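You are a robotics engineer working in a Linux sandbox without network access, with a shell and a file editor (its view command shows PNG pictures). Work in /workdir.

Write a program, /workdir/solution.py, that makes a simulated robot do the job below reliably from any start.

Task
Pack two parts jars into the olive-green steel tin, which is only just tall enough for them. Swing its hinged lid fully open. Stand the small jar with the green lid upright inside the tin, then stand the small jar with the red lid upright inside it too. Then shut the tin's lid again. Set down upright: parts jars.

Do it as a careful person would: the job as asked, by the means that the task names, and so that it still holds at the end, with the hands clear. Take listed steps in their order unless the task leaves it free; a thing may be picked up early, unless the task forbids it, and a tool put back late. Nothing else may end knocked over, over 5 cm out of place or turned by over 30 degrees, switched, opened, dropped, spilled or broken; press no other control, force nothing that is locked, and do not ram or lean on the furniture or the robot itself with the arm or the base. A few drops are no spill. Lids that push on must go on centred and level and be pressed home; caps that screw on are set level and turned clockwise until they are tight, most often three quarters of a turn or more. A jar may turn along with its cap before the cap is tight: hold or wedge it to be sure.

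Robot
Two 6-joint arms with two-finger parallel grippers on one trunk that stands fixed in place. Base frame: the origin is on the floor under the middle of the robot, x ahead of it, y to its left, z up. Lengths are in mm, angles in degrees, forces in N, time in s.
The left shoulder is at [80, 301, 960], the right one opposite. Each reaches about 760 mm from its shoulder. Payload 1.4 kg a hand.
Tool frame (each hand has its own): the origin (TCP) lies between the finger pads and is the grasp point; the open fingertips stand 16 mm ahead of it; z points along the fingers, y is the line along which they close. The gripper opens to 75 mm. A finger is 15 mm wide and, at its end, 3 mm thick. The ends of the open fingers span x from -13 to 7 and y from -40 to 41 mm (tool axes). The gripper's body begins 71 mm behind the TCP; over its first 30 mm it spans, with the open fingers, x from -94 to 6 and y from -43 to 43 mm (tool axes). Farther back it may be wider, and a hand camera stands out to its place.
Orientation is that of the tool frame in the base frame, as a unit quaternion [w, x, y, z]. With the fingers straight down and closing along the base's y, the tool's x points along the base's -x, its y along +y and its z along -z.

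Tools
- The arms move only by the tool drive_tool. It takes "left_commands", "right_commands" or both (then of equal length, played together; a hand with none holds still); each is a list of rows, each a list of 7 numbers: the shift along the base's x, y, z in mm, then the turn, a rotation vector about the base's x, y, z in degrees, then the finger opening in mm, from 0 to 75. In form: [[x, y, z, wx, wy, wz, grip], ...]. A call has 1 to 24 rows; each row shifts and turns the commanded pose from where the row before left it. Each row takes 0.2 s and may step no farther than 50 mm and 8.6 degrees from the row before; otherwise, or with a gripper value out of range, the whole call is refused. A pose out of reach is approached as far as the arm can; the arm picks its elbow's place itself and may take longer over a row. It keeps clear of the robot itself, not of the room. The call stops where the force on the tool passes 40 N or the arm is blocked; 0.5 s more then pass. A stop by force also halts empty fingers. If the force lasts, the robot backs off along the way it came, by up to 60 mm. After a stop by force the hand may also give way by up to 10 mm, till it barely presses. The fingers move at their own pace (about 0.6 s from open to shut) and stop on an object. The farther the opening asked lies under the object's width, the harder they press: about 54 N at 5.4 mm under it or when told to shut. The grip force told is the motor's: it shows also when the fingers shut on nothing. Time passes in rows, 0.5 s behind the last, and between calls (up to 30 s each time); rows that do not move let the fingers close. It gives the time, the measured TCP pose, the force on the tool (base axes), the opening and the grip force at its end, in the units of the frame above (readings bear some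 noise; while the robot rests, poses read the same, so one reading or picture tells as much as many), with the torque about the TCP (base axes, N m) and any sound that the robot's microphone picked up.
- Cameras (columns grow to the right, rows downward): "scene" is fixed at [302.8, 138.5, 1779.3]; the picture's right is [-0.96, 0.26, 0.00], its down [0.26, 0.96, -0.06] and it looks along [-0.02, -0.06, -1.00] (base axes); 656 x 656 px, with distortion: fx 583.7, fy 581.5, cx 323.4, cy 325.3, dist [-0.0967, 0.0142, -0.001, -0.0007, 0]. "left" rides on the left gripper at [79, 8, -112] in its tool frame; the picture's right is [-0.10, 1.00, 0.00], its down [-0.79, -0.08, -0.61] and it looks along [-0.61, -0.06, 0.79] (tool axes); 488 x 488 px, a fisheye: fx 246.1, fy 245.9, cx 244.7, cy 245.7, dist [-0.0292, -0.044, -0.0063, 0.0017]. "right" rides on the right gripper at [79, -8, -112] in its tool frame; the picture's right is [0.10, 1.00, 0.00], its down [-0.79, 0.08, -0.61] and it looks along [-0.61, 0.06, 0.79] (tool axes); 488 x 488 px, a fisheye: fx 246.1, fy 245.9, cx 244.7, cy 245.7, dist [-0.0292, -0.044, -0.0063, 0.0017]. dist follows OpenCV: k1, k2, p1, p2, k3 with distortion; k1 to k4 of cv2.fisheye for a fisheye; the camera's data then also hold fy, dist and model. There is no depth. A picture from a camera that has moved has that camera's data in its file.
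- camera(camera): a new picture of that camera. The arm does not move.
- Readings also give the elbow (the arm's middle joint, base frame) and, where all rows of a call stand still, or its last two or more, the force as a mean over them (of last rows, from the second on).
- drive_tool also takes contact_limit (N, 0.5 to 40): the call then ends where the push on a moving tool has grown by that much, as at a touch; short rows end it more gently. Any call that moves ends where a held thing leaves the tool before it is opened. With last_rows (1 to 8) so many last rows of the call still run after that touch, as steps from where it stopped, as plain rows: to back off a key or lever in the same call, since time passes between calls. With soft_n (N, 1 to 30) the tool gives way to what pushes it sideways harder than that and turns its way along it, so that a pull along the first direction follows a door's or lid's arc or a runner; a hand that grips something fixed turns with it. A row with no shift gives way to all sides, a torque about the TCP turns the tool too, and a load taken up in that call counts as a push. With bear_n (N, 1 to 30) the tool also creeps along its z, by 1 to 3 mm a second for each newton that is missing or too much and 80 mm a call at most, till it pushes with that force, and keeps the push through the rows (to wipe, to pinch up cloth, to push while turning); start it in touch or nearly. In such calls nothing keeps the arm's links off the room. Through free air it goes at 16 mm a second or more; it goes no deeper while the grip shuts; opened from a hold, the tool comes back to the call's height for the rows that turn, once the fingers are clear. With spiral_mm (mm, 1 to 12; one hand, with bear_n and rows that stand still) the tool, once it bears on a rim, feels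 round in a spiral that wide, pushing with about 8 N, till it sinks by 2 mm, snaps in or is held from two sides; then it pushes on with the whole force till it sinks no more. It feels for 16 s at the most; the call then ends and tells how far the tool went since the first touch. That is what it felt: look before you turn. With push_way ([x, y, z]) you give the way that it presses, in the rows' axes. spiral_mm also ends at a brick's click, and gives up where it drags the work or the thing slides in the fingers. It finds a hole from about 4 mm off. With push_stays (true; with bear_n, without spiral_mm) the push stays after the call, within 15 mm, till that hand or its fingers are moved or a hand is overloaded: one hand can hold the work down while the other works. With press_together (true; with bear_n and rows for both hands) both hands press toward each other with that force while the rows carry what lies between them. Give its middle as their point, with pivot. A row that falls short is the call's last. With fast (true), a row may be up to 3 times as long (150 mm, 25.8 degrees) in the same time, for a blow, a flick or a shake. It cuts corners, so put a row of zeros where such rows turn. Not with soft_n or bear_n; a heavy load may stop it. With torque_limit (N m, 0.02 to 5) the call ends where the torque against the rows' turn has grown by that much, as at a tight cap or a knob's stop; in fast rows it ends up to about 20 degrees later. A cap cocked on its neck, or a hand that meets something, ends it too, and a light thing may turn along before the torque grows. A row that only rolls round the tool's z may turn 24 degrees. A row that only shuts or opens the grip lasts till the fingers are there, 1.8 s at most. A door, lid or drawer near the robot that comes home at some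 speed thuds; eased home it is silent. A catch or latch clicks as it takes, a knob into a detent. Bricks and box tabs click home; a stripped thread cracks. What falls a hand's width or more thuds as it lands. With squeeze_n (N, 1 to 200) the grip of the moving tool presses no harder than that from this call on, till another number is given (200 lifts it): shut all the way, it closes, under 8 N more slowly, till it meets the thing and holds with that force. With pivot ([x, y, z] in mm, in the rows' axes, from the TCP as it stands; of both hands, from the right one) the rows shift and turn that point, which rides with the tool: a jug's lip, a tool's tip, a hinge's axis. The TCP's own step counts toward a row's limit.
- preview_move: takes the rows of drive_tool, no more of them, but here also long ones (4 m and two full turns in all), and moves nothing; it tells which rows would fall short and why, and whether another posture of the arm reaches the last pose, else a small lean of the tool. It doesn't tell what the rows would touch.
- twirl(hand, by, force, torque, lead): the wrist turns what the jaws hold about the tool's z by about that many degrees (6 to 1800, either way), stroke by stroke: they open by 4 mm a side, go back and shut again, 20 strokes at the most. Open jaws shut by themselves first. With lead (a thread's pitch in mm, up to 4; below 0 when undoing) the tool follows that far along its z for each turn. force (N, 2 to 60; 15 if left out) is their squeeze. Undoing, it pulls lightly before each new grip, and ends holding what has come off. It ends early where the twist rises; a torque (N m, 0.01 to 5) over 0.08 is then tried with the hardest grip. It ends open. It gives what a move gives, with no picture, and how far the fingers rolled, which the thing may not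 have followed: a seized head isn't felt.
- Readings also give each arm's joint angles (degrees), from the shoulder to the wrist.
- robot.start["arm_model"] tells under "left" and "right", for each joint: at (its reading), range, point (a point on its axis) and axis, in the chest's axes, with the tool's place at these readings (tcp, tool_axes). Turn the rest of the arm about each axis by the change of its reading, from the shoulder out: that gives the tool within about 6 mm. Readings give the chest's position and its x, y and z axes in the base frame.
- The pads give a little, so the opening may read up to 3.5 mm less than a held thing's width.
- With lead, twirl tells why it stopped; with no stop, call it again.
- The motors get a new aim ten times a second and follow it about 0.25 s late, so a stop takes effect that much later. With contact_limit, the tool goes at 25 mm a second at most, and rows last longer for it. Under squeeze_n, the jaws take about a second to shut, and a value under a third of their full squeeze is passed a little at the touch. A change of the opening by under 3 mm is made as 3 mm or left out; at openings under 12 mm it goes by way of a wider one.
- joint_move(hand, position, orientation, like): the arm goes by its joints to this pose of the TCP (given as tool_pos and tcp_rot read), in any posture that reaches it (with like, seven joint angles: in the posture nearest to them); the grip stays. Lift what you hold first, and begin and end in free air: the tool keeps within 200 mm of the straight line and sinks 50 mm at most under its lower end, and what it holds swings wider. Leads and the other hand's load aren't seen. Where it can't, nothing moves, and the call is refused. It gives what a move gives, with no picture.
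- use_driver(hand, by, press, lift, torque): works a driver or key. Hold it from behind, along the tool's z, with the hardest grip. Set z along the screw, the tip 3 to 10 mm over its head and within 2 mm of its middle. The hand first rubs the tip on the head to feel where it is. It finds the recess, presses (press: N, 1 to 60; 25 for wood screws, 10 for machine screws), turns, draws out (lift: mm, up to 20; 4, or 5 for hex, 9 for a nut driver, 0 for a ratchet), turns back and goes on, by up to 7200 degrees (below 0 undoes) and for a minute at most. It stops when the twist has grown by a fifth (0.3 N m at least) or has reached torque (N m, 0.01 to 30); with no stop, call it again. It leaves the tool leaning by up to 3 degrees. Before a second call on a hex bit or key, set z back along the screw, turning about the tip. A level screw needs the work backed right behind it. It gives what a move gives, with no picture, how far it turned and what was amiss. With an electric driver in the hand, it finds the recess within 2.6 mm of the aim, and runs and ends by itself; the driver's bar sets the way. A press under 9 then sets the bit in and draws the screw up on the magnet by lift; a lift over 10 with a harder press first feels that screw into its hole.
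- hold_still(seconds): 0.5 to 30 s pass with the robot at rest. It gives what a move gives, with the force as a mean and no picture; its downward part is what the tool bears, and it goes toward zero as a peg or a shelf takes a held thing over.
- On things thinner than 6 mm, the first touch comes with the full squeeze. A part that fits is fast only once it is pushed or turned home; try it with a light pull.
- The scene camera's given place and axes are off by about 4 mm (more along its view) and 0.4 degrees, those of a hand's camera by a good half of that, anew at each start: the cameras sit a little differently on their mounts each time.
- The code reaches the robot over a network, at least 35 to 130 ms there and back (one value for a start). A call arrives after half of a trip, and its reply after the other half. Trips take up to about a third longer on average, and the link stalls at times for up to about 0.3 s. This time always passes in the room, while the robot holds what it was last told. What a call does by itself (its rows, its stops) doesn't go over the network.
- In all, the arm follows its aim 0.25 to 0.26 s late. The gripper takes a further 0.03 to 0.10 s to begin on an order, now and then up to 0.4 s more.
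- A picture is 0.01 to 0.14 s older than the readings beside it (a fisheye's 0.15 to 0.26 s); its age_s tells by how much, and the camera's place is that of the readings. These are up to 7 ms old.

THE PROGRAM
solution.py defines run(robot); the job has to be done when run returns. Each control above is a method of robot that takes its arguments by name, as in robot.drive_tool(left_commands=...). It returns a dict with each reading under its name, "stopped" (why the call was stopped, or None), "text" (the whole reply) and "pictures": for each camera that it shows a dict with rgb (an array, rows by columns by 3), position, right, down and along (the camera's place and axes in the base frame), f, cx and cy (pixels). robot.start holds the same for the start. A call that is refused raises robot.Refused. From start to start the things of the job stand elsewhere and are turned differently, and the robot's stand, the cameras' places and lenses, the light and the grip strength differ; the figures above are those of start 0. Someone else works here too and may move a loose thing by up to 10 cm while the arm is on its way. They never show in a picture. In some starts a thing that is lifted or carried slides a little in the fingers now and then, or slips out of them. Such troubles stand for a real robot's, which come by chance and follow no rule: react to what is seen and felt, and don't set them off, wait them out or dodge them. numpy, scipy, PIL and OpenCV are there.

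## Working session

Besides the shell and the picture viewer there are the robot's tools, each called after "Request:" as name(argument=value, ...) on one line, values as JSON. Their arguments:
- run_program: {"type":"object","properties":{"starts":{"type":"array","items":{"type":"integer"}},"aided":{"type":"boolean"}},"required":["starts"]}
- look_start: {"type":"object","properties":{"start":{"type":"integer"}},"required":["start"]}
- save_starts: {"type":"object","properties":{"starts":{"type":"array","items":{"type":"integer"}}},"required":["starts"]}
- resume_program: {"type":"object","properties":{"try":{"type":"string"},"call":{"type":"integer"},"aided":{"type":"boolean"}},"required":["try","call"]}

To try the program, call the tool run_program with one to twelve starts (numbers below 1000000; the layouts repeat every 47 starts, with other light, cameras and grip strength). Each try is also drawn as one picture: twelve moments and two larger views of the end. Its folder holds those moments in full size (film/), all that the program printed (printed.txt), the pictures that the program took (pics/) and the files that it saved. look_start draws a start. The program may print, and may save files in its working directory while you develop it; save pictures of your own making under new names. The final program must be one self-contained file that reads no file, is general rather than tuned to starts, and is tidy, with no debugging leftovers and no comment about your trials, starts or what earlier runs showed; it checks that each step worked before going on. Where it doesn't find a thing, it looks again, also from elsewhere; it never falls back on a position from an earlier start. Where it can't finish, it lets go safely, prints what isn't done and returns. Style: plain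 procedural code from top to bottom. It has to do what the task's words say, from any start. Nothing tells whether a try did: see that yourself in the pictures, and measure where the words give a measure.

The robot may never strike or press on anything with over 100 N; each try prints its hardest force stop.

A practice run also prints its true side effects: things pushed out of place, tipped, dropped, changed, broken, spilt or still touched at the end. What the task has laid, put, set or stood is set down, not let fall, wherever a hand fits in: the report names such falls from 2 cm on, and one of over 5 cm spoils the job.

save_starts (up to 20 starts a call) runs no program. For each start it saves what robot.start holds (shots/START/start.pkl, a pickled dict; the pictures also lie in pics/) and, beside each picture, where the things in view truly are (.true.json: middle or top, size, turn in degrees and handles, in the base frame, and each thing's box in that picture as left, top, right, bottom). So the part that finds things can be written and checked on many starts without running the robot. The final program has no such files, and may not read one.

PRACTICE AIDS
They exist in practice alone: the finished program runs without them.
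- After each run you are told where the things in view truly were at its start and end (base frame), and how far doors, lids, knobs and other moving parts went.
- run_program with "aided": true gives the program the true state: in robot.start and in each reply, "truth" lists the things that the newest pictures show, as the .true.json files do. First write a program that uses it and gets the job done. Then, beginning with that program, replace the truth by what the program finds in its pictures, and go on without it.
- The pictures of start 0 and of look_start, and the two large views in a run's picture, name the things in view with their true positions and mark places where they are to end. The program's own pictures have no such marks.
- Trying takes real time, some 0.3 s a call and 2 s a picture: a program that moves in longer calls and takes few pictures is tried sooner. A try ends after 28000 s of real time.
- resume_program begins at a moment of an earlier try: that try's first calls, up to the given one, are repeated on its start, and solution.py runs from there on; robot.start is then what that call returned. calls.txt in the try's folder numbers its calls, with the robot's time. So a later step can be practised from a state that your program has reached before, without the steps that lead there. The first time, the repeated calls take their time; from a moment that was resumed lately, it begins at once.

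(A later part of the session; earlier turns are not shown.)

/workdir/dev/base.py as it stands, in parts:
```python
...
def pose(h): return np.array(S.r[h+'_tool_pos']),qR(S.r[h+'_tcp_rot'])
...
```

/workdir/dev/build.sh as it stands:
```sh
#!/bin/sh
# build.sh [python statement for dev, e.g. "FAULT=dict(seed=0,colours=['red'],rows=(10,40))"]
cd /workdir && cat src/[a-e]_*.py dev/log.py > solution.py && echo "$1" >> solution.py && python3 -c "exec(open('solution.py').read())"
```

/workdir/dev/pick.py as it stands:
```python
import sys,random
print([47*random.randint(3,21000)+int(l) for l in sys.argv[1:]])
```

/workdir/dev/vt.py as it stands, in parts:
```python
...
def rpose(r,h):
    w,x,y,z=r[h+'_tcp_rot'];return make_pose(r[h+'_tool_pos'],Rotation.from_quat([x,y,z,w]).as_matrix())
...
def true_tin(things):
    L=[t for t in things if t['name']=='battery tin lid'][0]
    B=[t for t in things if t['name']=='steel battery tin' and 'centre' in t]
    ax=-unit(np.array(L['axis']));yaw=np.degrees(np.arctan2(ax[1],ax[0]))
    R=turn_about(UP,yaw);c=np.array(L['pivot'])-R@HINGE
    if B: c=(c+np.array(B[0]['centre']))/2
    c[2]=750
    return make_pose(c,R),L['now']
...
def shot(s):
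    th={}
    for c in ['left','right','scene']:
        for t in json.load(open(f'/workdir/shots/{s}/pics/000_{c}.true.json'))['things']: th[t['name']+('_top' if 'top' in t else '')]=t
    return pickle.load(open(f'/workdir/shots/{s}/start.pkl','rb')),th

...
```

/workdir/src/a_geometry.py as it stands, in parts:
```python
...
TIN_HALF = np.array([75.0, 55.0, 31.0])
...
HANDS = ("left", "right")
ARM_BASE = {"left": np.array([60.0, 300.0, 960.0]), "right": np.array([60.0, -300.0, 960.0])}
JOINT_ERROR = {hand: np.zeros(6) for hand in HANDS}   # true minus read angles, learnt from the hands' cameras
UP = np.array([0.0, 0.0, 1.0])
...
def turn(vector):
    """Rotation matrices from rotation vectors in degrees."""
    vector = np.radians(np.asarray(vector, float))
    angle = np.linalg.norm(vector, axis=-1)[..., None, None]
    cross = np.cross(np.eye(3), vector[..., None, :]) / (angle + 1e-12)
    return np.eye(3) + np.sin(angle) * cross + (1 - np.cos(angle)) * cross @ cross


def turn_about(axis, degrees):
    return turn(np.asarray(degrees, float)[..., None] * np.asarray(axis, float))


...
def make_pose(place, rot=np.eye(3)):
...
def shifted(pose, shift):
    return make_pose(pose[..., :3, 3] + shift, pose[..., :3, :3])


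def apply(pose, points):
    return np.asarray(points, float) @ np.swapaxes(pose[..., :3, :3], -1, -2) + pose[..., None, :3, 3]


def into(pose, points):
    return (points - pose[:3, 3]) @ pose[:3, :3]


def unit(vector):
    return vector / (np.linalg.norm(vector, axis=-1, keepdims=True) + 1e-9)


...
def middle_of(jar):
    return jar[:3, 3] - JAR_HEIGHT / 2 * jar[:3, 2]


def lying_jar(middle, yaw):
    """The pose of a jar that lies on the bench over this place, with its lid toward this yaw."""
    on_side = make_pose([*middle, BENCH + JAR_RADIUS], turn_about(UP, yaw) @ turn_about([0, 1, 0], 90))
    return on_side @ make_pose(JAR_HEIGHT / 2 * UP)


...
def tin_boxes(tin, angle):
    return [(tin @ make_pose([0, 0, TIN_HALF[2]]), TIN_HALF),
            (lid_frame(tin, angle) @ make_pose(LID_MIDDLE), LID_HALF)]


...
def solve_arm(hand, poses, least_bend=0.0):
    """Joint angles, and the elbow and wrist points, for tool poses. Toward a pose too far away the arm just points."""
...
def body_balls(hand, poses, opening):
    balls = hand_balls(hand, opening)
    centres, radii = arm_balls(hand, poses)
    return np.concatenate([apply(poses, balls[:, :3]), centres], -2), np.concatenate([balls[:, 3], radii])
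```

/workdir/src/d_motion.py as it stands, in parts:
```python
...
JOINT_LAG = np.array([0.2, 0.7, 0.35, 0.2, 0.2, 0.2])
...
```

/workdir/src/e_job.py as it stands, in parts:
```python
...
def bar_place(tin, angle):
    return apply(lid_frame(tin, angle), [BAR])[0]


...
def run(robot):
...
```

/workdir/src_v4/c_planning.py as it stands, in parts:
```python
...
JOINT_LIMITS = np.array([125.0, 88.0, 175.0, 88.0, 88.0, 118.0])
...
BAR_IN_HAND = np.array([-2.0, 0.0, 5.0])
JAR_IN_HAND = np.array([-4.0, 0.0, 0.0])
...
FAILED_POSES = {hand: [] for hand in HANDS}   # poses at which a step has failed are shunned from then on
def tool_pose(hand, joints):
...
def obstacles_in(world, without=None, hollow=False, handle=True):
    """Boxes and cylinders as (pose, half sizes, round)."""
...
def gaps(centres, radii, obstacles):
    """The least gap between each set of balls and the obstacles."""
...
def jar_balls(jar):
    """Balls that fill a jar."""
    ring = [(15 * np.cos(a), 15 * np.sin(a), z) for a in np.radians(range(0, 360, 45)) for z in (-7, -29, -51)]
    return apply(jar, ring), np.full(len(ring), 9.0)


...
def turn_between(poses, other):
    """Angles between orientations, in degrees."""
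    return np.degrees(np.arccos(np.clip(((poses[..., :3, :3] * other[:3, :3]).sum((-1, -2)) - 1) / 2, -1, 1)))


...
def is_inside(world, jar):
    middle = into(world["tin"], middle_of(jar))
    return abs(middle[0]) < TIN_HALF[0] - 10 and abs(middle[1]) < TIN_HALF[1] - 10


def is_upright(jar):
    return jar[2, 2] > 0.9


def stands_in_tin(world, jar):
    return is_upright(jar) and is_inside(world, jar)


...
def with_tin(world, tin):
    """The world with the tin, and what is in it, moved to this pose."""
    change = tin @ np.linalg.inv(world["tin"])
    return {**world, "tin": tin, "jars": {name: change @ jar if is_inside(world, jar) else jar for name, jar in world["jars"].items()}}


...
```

```bash
cd /workdir; cat > dev/mock.py <<'EOF'
# mock.py FIRST LAST MODE : kinematic robot + truth-based perception; MODE none|move|drop|both
import sys,traceback,io,contextlib as cl
exec(open('/workdir/dev/vt.py').read())
VERB=len(sys.argv)>4
def LOG(*a):
    if VERB and a[0] not in('travel',): print('   ',round(M.t,1),*[np.round(x,1) if isinstance(x,(float,np.ndarray)) else x for x in a],file=sys.stderr)
DEV_FIND=False
for _n in ('c_planning','d_motion','e_job'): exec(open(f'/workdir/src/{_n}.py').read())
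class Mock:
    class Refused(Exception): pass
    def __init__(s,seed,mode):
        s.rnd=np.random.default_rng(seed); s.t=0.; s.events=[]; s.calls=0; s.mode=mode
        st,th=shot(seed%40); s.tin,s.angle=true_tin(list(th.values())); s.angle=0.; s.home=s.tin.copy()
        s.jars={}
        for c,n in (('green','M5 parts jar'),('red','M3 parts jar'),('blue','M2 parts jar')):
            t=th.get(n) or th.get(c+' jar lid')
            if t: s.jars[c]=make_pose([*t['centre'][:2],808])
        s.others=[np.array(t['centre'][:2]) for n,t in th.items() if 'centre' in t and not any(k in n for k in('jar','tin'))]
        s.aim={h:rpose(st,h) for h in HANDS}; s.pose={h:tool_pose(h,solve_arm(h,s.aim[h])[0]) for h in HANDS}
        s.width={h:75. for h in HANDS}; s.hold={h:None for h in HANDS}
        s.start={**s.reading(),'pictures':st['pictures']}
        s.move_at=s.rnd.integers(1,9) if mode in('move','both') else -1   # n-th long approach
        s.drop=[str(s.rnd.choice(['green','red'])),int(s.rnd.integers(3,70))] if mode in('drop','both') else [None,0]
        s.worst=99; s.maxangle=0; s.order=[]
    def reading(s,stopped=None,text=''):
        r={'t':s.t,'stopped':stopped,'text':text}
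        for h in HANDS:
            x,y,z,w=Rotation.from_matrix(s.pose[h][:3,:3]).as_quat()
            r.update({h+'_tool_pos':list(s.pose[h][:3,3]),h+'_tcp_rot':[w,x,y,z],h+'_width':s.width[h],h+'_gripper_force':0.,h+'_force':[0,0,0],h+'_joint angles':[0]*7})
        return r
    def world(s): return {'tin':s.tin,'angle':s.angle,'jars':s.jars}
    def set_tin(s,tin): w=with_tin(s.world(),tin); s.tin=tin; s.jars=w['jars']
    def disturb(s,hand,goal):
        c=[(np.linalg.norm(goal[:2]-s.tin[:2,3])-30,'tin')]+[(np.linalg.norm(goal[:2]-j[:2,3]),k) for k,j in s.jars.items() if k!='blue' and not is_inside(s.world(),j)]
        d,k=min(c)
        if d>130: return False
        for _ in range(50):
            a=s.rnd.uniform(0,6.28); v=s.rnd.uniform(30,100)*np.array([np.cos(a),np.sin(a),0]); R=turn_about(UP,s.rnd.uniform(-15,15))
            old=s.tin if k=='tin' else s.jars[k]; new=make_pose(old[:3,3]+v,R@old[:3,:3])
            if any(np.linalg.norm(new[:2,3]-o)<(140 if k=='tin' else 70) for o in s.others): continue
            if min(np.linalg.norm(new[:2,3]-ARM_BASE[h][:2]) for h in HANDS)>620 or new[0,3]<280: continue
            if k=='tin':
                if any(gaps(*jar_balls(j),[(*b,False) for b in tin_boxes(new,100.)])<8 for j in s.jars.values() if not is_inside(s.world(),j)): continue
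                s.home=new@np.linalg.inv(s.tin)@s.home; s.set_tin(new)
            else:
                if gaps(*jar_balls(new),obstacles_in({**s.world(),'angle':100.},without=k))<8: continue
                s.jars[k]=new
            s.events.append(f'move {k} {v[:2].round()} @{s.t:.0f} lid{s.angle:.0f}'); return True
        return False
    def land(s,c,jar,dropped):
        m=middle_of(jar); ins=is_inside(s.world(),jar); h=m[2]-29-750
        if ins:
            l=into(s.tin,m); l[:2]=np.clip(l[:2],-TIN_HALF[:2]+25,TIN_HALF[:2]-25); m=apply(s.tin,[l])[0]
        elif dropped:
            for _ in range(200):
                if gaps(*jar_balls(lying_jar(m[:2],0)),obstacles_in(s.world()))>8: break
                m=m+4*unit((m-s.tin[:3,3])*[1,1,0])+s.rnd.normal(0,2,3)
        up=is_upright(jar) and (h<25 or ins or s.rnd.random()<.5)
        s.jars[c]=make_pose([*m[:2],808+2*ins]) if up else lying_jar(m[:2],s.rnd.uniform(0,360) if is_upright(jar) else np.degrees(np.arctan2(jar[1,2],jar[0,2])))
        if dropped or h>20: s.events.append(f'{"drop" if dropped else "LETFALL"} {c} h{h:.0f} {"in" if ins else "out"} {"up" if up else "lying"} @{s.t:.0f}')
        if ins and up and not dropped: s.order.append((c,round(s.angle)))
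    def follow_bar(s,hand):
        p=apply(s.pose[hand],[BAR_IN_HAND])[0]; A=np.arange(0,100.1,.5)
        d=np.linalg.norm(np.array([bar_place(s.tin,a) for a in A])-p,axis=1)
        if s.hold[hand][1] is None and np.linalg.norm(p-s.hold[hand][2])>7: s.hold[hand][1]='swing' if s.angle>3 or p[2]-s.hold[hand][2][2]>3.5 else 'slide'
        if s.hold[hand][1]=='slide':
            y=s.pose[hand][:3,1]*[1,1,0]; y=unit(y)*np.sign(y@s.tin[:3,1]); t=make_pose([0,0,750],np.array([np.cross(y,UP),y,UP]).T)
            s.set_tin(shifted(t,(p-bar_place(t,0.))*[1,1,0]))
        elif s.hold[hand][1]=='swing': s.angle=A[d.argmin()]; s.maxangle=max(s.maxangle,s.angle)
    def drive_tool(s,left_commands=None,right_commands=None,**k):
        hand='left' if left_commands else 'right'; rows=np.array(left_commands or right_commands); s.calls+=1
        assert np.isfinite(rows).all() and 1<=len(rows)<=24
        if np.linalg.norm(rows[:,:3],axis=1).max()>50 or np.linalg.norm(rows[:,3:6],axis=1).max()>8.6: s.events.append('REFUSED'); raise s.Refused()
        if np.linalg.norm(rows[:,:3].sum(0))>150 and s.move_at>0 and s.aim[hand][2,3]+rows[:,2].sum()<990:
            s.move_at-=1
            if s.move_at==0 and not s.disturb(hand,s.aim[hand][:3,3]+rows[:,:3].sum(0)): s.move_at=1
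        for r in rows:
            s.t+=.2; s.aim[hand]=make_pose(s.aim[hand][:3,3]+r[:3],turn(r[3:6])@s.aim[hand][:3,:3])
            j=solve_arm(hand,s.aim[hand])[0]; jn=solve_arm(hand,s.pose[hand])[0]
            j=jn+np.sign(j-jn)*np.maximum(np.abs(j-jn)-JOINT_LAG*.9,0)
            s.pose[hand]=P=tool_pose(hand,np.clip(j,-JOINT_LIMITS-2,JOINT_LIMITS+2)); H=s.hold[hand]
            if H is None and r[6]==0 and s.width[hand]>0:
                if np.linalg.norm((into(P,bar_place(s.tin,s.angle))-BAR_IN_HAND))<10: s.hold[hand]=['bar',None,apply(P,[BAR_IN_HAND])[0]]; s.width[hand]=5.8
                else:
                    s.width[hand]=0.
                    for c,jar in list(s.jars.items()):
                        l=into(jar,apply(P,[JAR_IN_HAND])[0])
                        if np.hypot(*l[:2])<14 and -50<l[2]<2: s.hold[hand]=[c,np.linalg.inv(P)@s.jars.pop(c)]; s.width[hand]=44.5
            elif r[6]>0:
                if H and H[0]!='bar': s.land(H[0],P@H[1],False)
                if H and H[0]=='bar' and s.angle<70: s.angle=0.
                s.hold[hand]=None; s.width[hand]=r[6]
            H=s.hold[hand]
            if H and H[0]=='bar': s.follow_bar(hand)
            else:
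                c,rad=body_balls(hand,P,s.width[hand])
                if H: jc,jr=jar_balls(P@H[1]); c,rad=np.vstack([c,jc]),np.append(rad,jr)
                g=float(gaps(c,rad,obstacles_in(s.world(),hollow=True,handle=False)))
                if g<-4 and g<s.worst-3: s.events.append(f'HIT {g:.0f} @{s.t:.0f}')
                s.worst=min(s.worst,g)
            if H and H[0]==s.drop[0]:
                s.drop[1]-=1
                if s.drop[1]<0: s.drop[0]=None; s.hold[hand]=None; s.width[hand]=0.; s.land(H[0],P@H[1],True); return s.reading('the held thing left the tool')
        s.t+=.5
        return s.reading()
    def joint_move(s,hand,position,orientation,like): s.aim[hand]=s.pose[hand].copy(); s.t+=.7; return s.reading()
def noisy(p,a,b): return make_pose(p[:3,3]+M.rnd.normal(0,a,3)*[1,1,0],turn_about(UP,M.rnd.normal(0,b))@p[:3,:3])
def look(rig,camera):
    LOG('look',camera); v={'from hand':camera in HANDS,'cam':camera}; return {**v,'bare':v}
def masked(v,*a): return v
def find_tin(view,angles,last=None): return (noisy(M.tin,2,.5),M.angle+M.rnd.normal(0,.7)) if min(abs(M.angle-a) for a in angles)<16 else None
def find_jar(view,c):
    j=M.jars.get(c)
    return None if j is None or (is_inside(M.world(),j) and M.angle<50) or (c=='blue' and not is_upright(j)) else noisy(j,2,0)
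def locate_tin(view,tin,angles,slack,either_way=False):
    ok=np.abs((M.tin-tin)[:2,3]).max()<38 and turn_between(M.tin,tin)<13 and min(abs(M.angle-a) for a in angles)<8
    LOG('locate_tin',ok,(M.tin-tin)[:2,3],M.angle); return (noisy(M.tin,.7,.3),M.angle+M.rnd.normal(0,.3)) if ok else None
def locate_jar(view,c,jar,span,*a,**k):
    H=M.hold[view['cam']]; j=M.pose[view['cam']]@H[1] if H and H[0]==c else M.jars.get(c)
    ok=j is not None and np.abs((j-jar)[:3,3]).max()<span+8 and j[:3,2]@jar[:3,2]>.93
    LOG('locate_jar',ok)
    if not ok: return None
    ax=np.cross(jar[:3,2],j[:3,2]); return noisy(make_pose(j[:3,3],turn(np.degrees(ax))@jar[:3,:3]),.5,0)
for seed in range(int(sys.argv[1]),int(sys.argv[2])):
    for h in HANDS: JOINT_ERROR[h]=np.zeros(6); FAILED_POSES[h]=[]
    try: M=Mock(seed,sys.argv[3])
    except IndexError: continue
    if 'green' not in M.jars or 'red' not in M.jars: continue
    out=io.StringIO(); t0=time.process_time()
    try:
        with cl.redirect_stdout(out): run(M)
    except Exception: out.write('CRASH '+traceback.format_exc()[-600:])
    w=M.world(); good=all(c in M.jars and stands_in_tin(w,M.jars[c]) for c in('green','red')) and M.angle<2 and np.linalg.norm((M.tin-M.home)[:2,3])<45 and turn_between(M.tin,M.home)<28
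    print(seed,seed%40,'ok ' if good else 'BAD',f't{M.t:.0f} cpu{time.process_time()-t0:.0f}','; '.join(M.events),'' if [c for c,_ in M.order]==['green','red'] else M.order,'' if out.getvalue().startswith('Done') and good else out.getvalue().strip(),flush=True)
EOF
(timeout 500 python3 dev/mock.py 0 20 none > /tmp/m1.txt 2>&1 &) ; timeout 500 python3 dev/mock.py 20 40 none > /tmp/m2.txt 2>&1; sleep 20; cat /tmp/m1.txt /tmp/m2.txt
```

```text
0 0 ok  t150 cpu8   
1 1 ok  t197 cpu35   
2 2 ok  t209 cpu60   
3 3 ok  t159 cpu8   
4 4 ok  t149 cpu8   
5 5 ok  t191 cpu24   
6 6 ok  t206 cpu48   
7 7 ok  t200 cpu29   
8 8 ok  t158 cpu7   
9 9 ok  t160 cpu8   
10 10 ok  t151 cpu7   
11 11 ok  t148 cpu8   
12 12 ok  t151 cpu6   
13 13 ok  t153 cpu8   
14 14 ok  t146 cpu8   
15 15 ok  t141 cpu9   
20 20 ok  t150 cpu8   
21 21 ok  t174 cpu17   
22 22 ok  t148 cpu6   
23 23 ok  t151 cpu12   
24 24 ok  t152 cpu7   
25 25 ok  t203 cpu41   
26 26 ok  t183 cpu10   
27 27 ok  t191 cpu28   
28 28 ok  t145 cpu5   
29 29 ok  t151 cpu7   
30 30 ok  t154 cpu9   
31 31 ok  t137 cpu6   
32 32 ok  t156 cpu8   
33 33 ok  t148 cpu9   
34 34 ok  t202 cpu50   
35 35 ok  t219 cpu20   
36 36 ok  t140 cpu9   
37 37 ok  t151 cpu6   
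38 38 ok  t154 cpu8   
39 39 ok  t151 cpu8   
```

```bash
cd /workdir; sleep 15; tail -4 /tmp/m1.txt; export OMP_NUM_THREADS=1 OPENBLAS_NUM_THREADS=1; (timeout 3000 python3 dev/mock.py 0 60 move > /tmp/m1.txt 2>&1 &) ; timeout 3000 python3 dev/mock.py 60 120 move > /tmp/m2.txt 2>&1; sleep 60; cat /tmp/m1.txt /tmp/m2.txt
```

```text
12 12 ok  t151 cpu6   
13 13 ok  t153 cpu8   
14 14 ok  t146 cpu8   
15 15 ok  t141 cpu9   
Still running in the background as job /tmp/bash_jobs.1000/b006b603ae13 (pid 6441).
```

```bash
cd /workdir; sleep 120; cat /tmp/m1.txt /tmp/m2.txt | wc -l; cat /tmp/m1.txt /tmp/m2.txt | grep -c move;  cat /tmp/m1.txt /tmp/m2.txt | grep -e BAD -e HIT -e CRASH -e Error -e LETFALL -e REFUSED -e "Not done" -e "\[(" | cut -c1-260; cat /tmp/m1.txt /tmp/m2.txt | sort -t' ' -k5.2 -n | awk '{print $4}' | sort -k1.2 -n | tail -5 | tr '\n' ' '
```

```text
120
86
6 6 ok  t209 cpu22 move tin [ 32. -85.] @78 lid100; HIT -14 @80  
9 9 ok  t211 cpu8 move tin [ 18. -91.] @100 lid100; HIT -6 @104  
36 36 ok  t152 cpu6 move tin [-11. -64.] @90 lid100; HIT -8 @90; HIT -15 @90  
40 0 ok  t157 cpu5 move tin [-68.  64.] @97 lid100; HIT -7 @100; HIT -12 @100  
64 24 ok  t178 cpu6 move tin [-79. -21.] @98 lid100; HIT -8 @102  
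68 28 ok  t212 cpu18 move tin [ 56. -41.] @81 lid100; HIT -6 @81; HIT -9 @81  
76 36 ok  t152 cpu7 move tin [-53. -33.] @90 lid100; HIT -12 @93  
83 3 ok  t166 cpu7 move tin [ 92. -34.] @99 lid100; HIT -11 @102  
t240 t245 t260 t277 t488 
```

```bash
cd /workdir; export OMP_NUM_THREADS=1 OPENBLAS_NUM_THREADS=1; (timeout 3000 python3 dev/mock.py 200 240 drop > /tmp/m1.txt 2>&1 &) ; timeout 3000 python3 dev/mock.py 240 280 both > /tmp/m2.txt 2>&1; while pgrep -f "mock.py 200" >/dev/null; do sleep 5; done; cat /tmp/m1.txt /tmp/m2.txt | cut -c1-260 | grep -e BAD -e HIT -e CRASH -e Error -e LETFALL -e REFUSED -e "Not done" -e lying
```

```text
Still running in the background as job /tmp/bash_jobs.1000/4226b00a3986 (pid 6733).
```

```bash
cd /workdir; cat /tmp/bash_jobs.1000/4226b00a3986/stdout; cat /tmp/m1.txt /tmp/m2.txt | wc -l;  cat /tmp/m1.txt /tmp/m2.txt | grep -c drop
```

```text
209 9 ok  t226 cpu7 drop red h159 out lying @103  
210 10 ok  t189 cpu4 drop green h-2 in up @71; HIT -23 @71  
212 12 ok  t182 cpu5 drop green h16 in up @65; HIT -9 @66  
213 13 ok  t186 cpu6 drop green h18 in up @67; HIT -8 @68  
225 25 ok  t203 cpu33 drop red h17 in up @131; HIT -9 @132 [('green', 100)] 
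226 26 ok  t198 cpu8 drop red h5 in up @116; HIT -19 @117  
232 32 BAD t107 cpu24 drop red h209 out lying @100 [('green', 100)] Not done, as no hand can take the red jar into the tin: the red jar does not stand in the tin, the lid is not shut.
238 38 ok  t180 cpu7 drop red h230 out lying @102  
243 3 ok  t196 cpu8 drop green h11 in up @72; HIT -15 @73  
244 4 ok  t182 cpu7 drop green h18 in up @65; HIT -8 @66  
247 7 ok  t235 cpu27 move green [-26. -71.] @67 lid100; drop red h174 out lying @134  
250 10 ok  t165 cpu4 drop green h-2 in up @70; HIT -24 @71; move tin [-85. -40.] @81 lid100 [('red', 100)] 
255 15 ok  t181 cpu5 move green [-37.  42.] @37 lid100; drop red h-3 in up @102; HIT -22 @103  
256 16 ok  t248 cpu52 move tin [33. 49.] @86 lid100; drop red h15 in up @149; HIT -8 @150  
260 20 ok  t174 cpu5 drop red h17 out up @95; HIT -7 @96  
262 22 ok  t158 cpu5 drop red h6 in up @106; HIT -20 @107; move tin [ 20. -66.] @117 lid100 [('green', 100)] 
265 25 ok  t249 cpu37 drop green h16 in up @94; HIT -10 @94; move red [-84.  51.] @138 lid100  
266 26 ok  t204 cpu8 drop green h9 out up @64; HIT -13 @65; move tin [  9. -64.] @89 lid100  
268 28 ok  t234 cpu17 drop red h3 out up @118; HIT -19 @119; move red [ 66. -24.] @128 lid100  
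271 31 ok  t168 cpu4 drop red h1 in up @97; HIT -21 @98  
272 32 ok  t193 cpu20 move tin [ 66. -36.] @9 lid0; drop green h34 out lying @69  
274 34 ok  t277 cpu56 move red [20. 68.] @108 lid100; drop red h25 out lying @139  
277 37 ok  t243 cpu32 move tin [34. 18.] @9 lid0; drop red h11 in up @141; HIT -13 @142  
278 38 BAD t106 cpu23 move tin [-56. -45.] @96 lid100; drop red h133 out lying @100 [('green', 100)] Not done, as no hand can take the red jar into the tin: the red jar does not stand in the tin, the lid is not shut.
80
62
```

```bash
cd /workdir; dev/build.sh; python3 dev/pick.py 2 6 25 34 35 7 21 24 39 22 20 23
```

```text
[222829, 438751, 480412, 78571, 347365, 332673, 408216, 30950, 177934, 711790, 732656, 68314]
```

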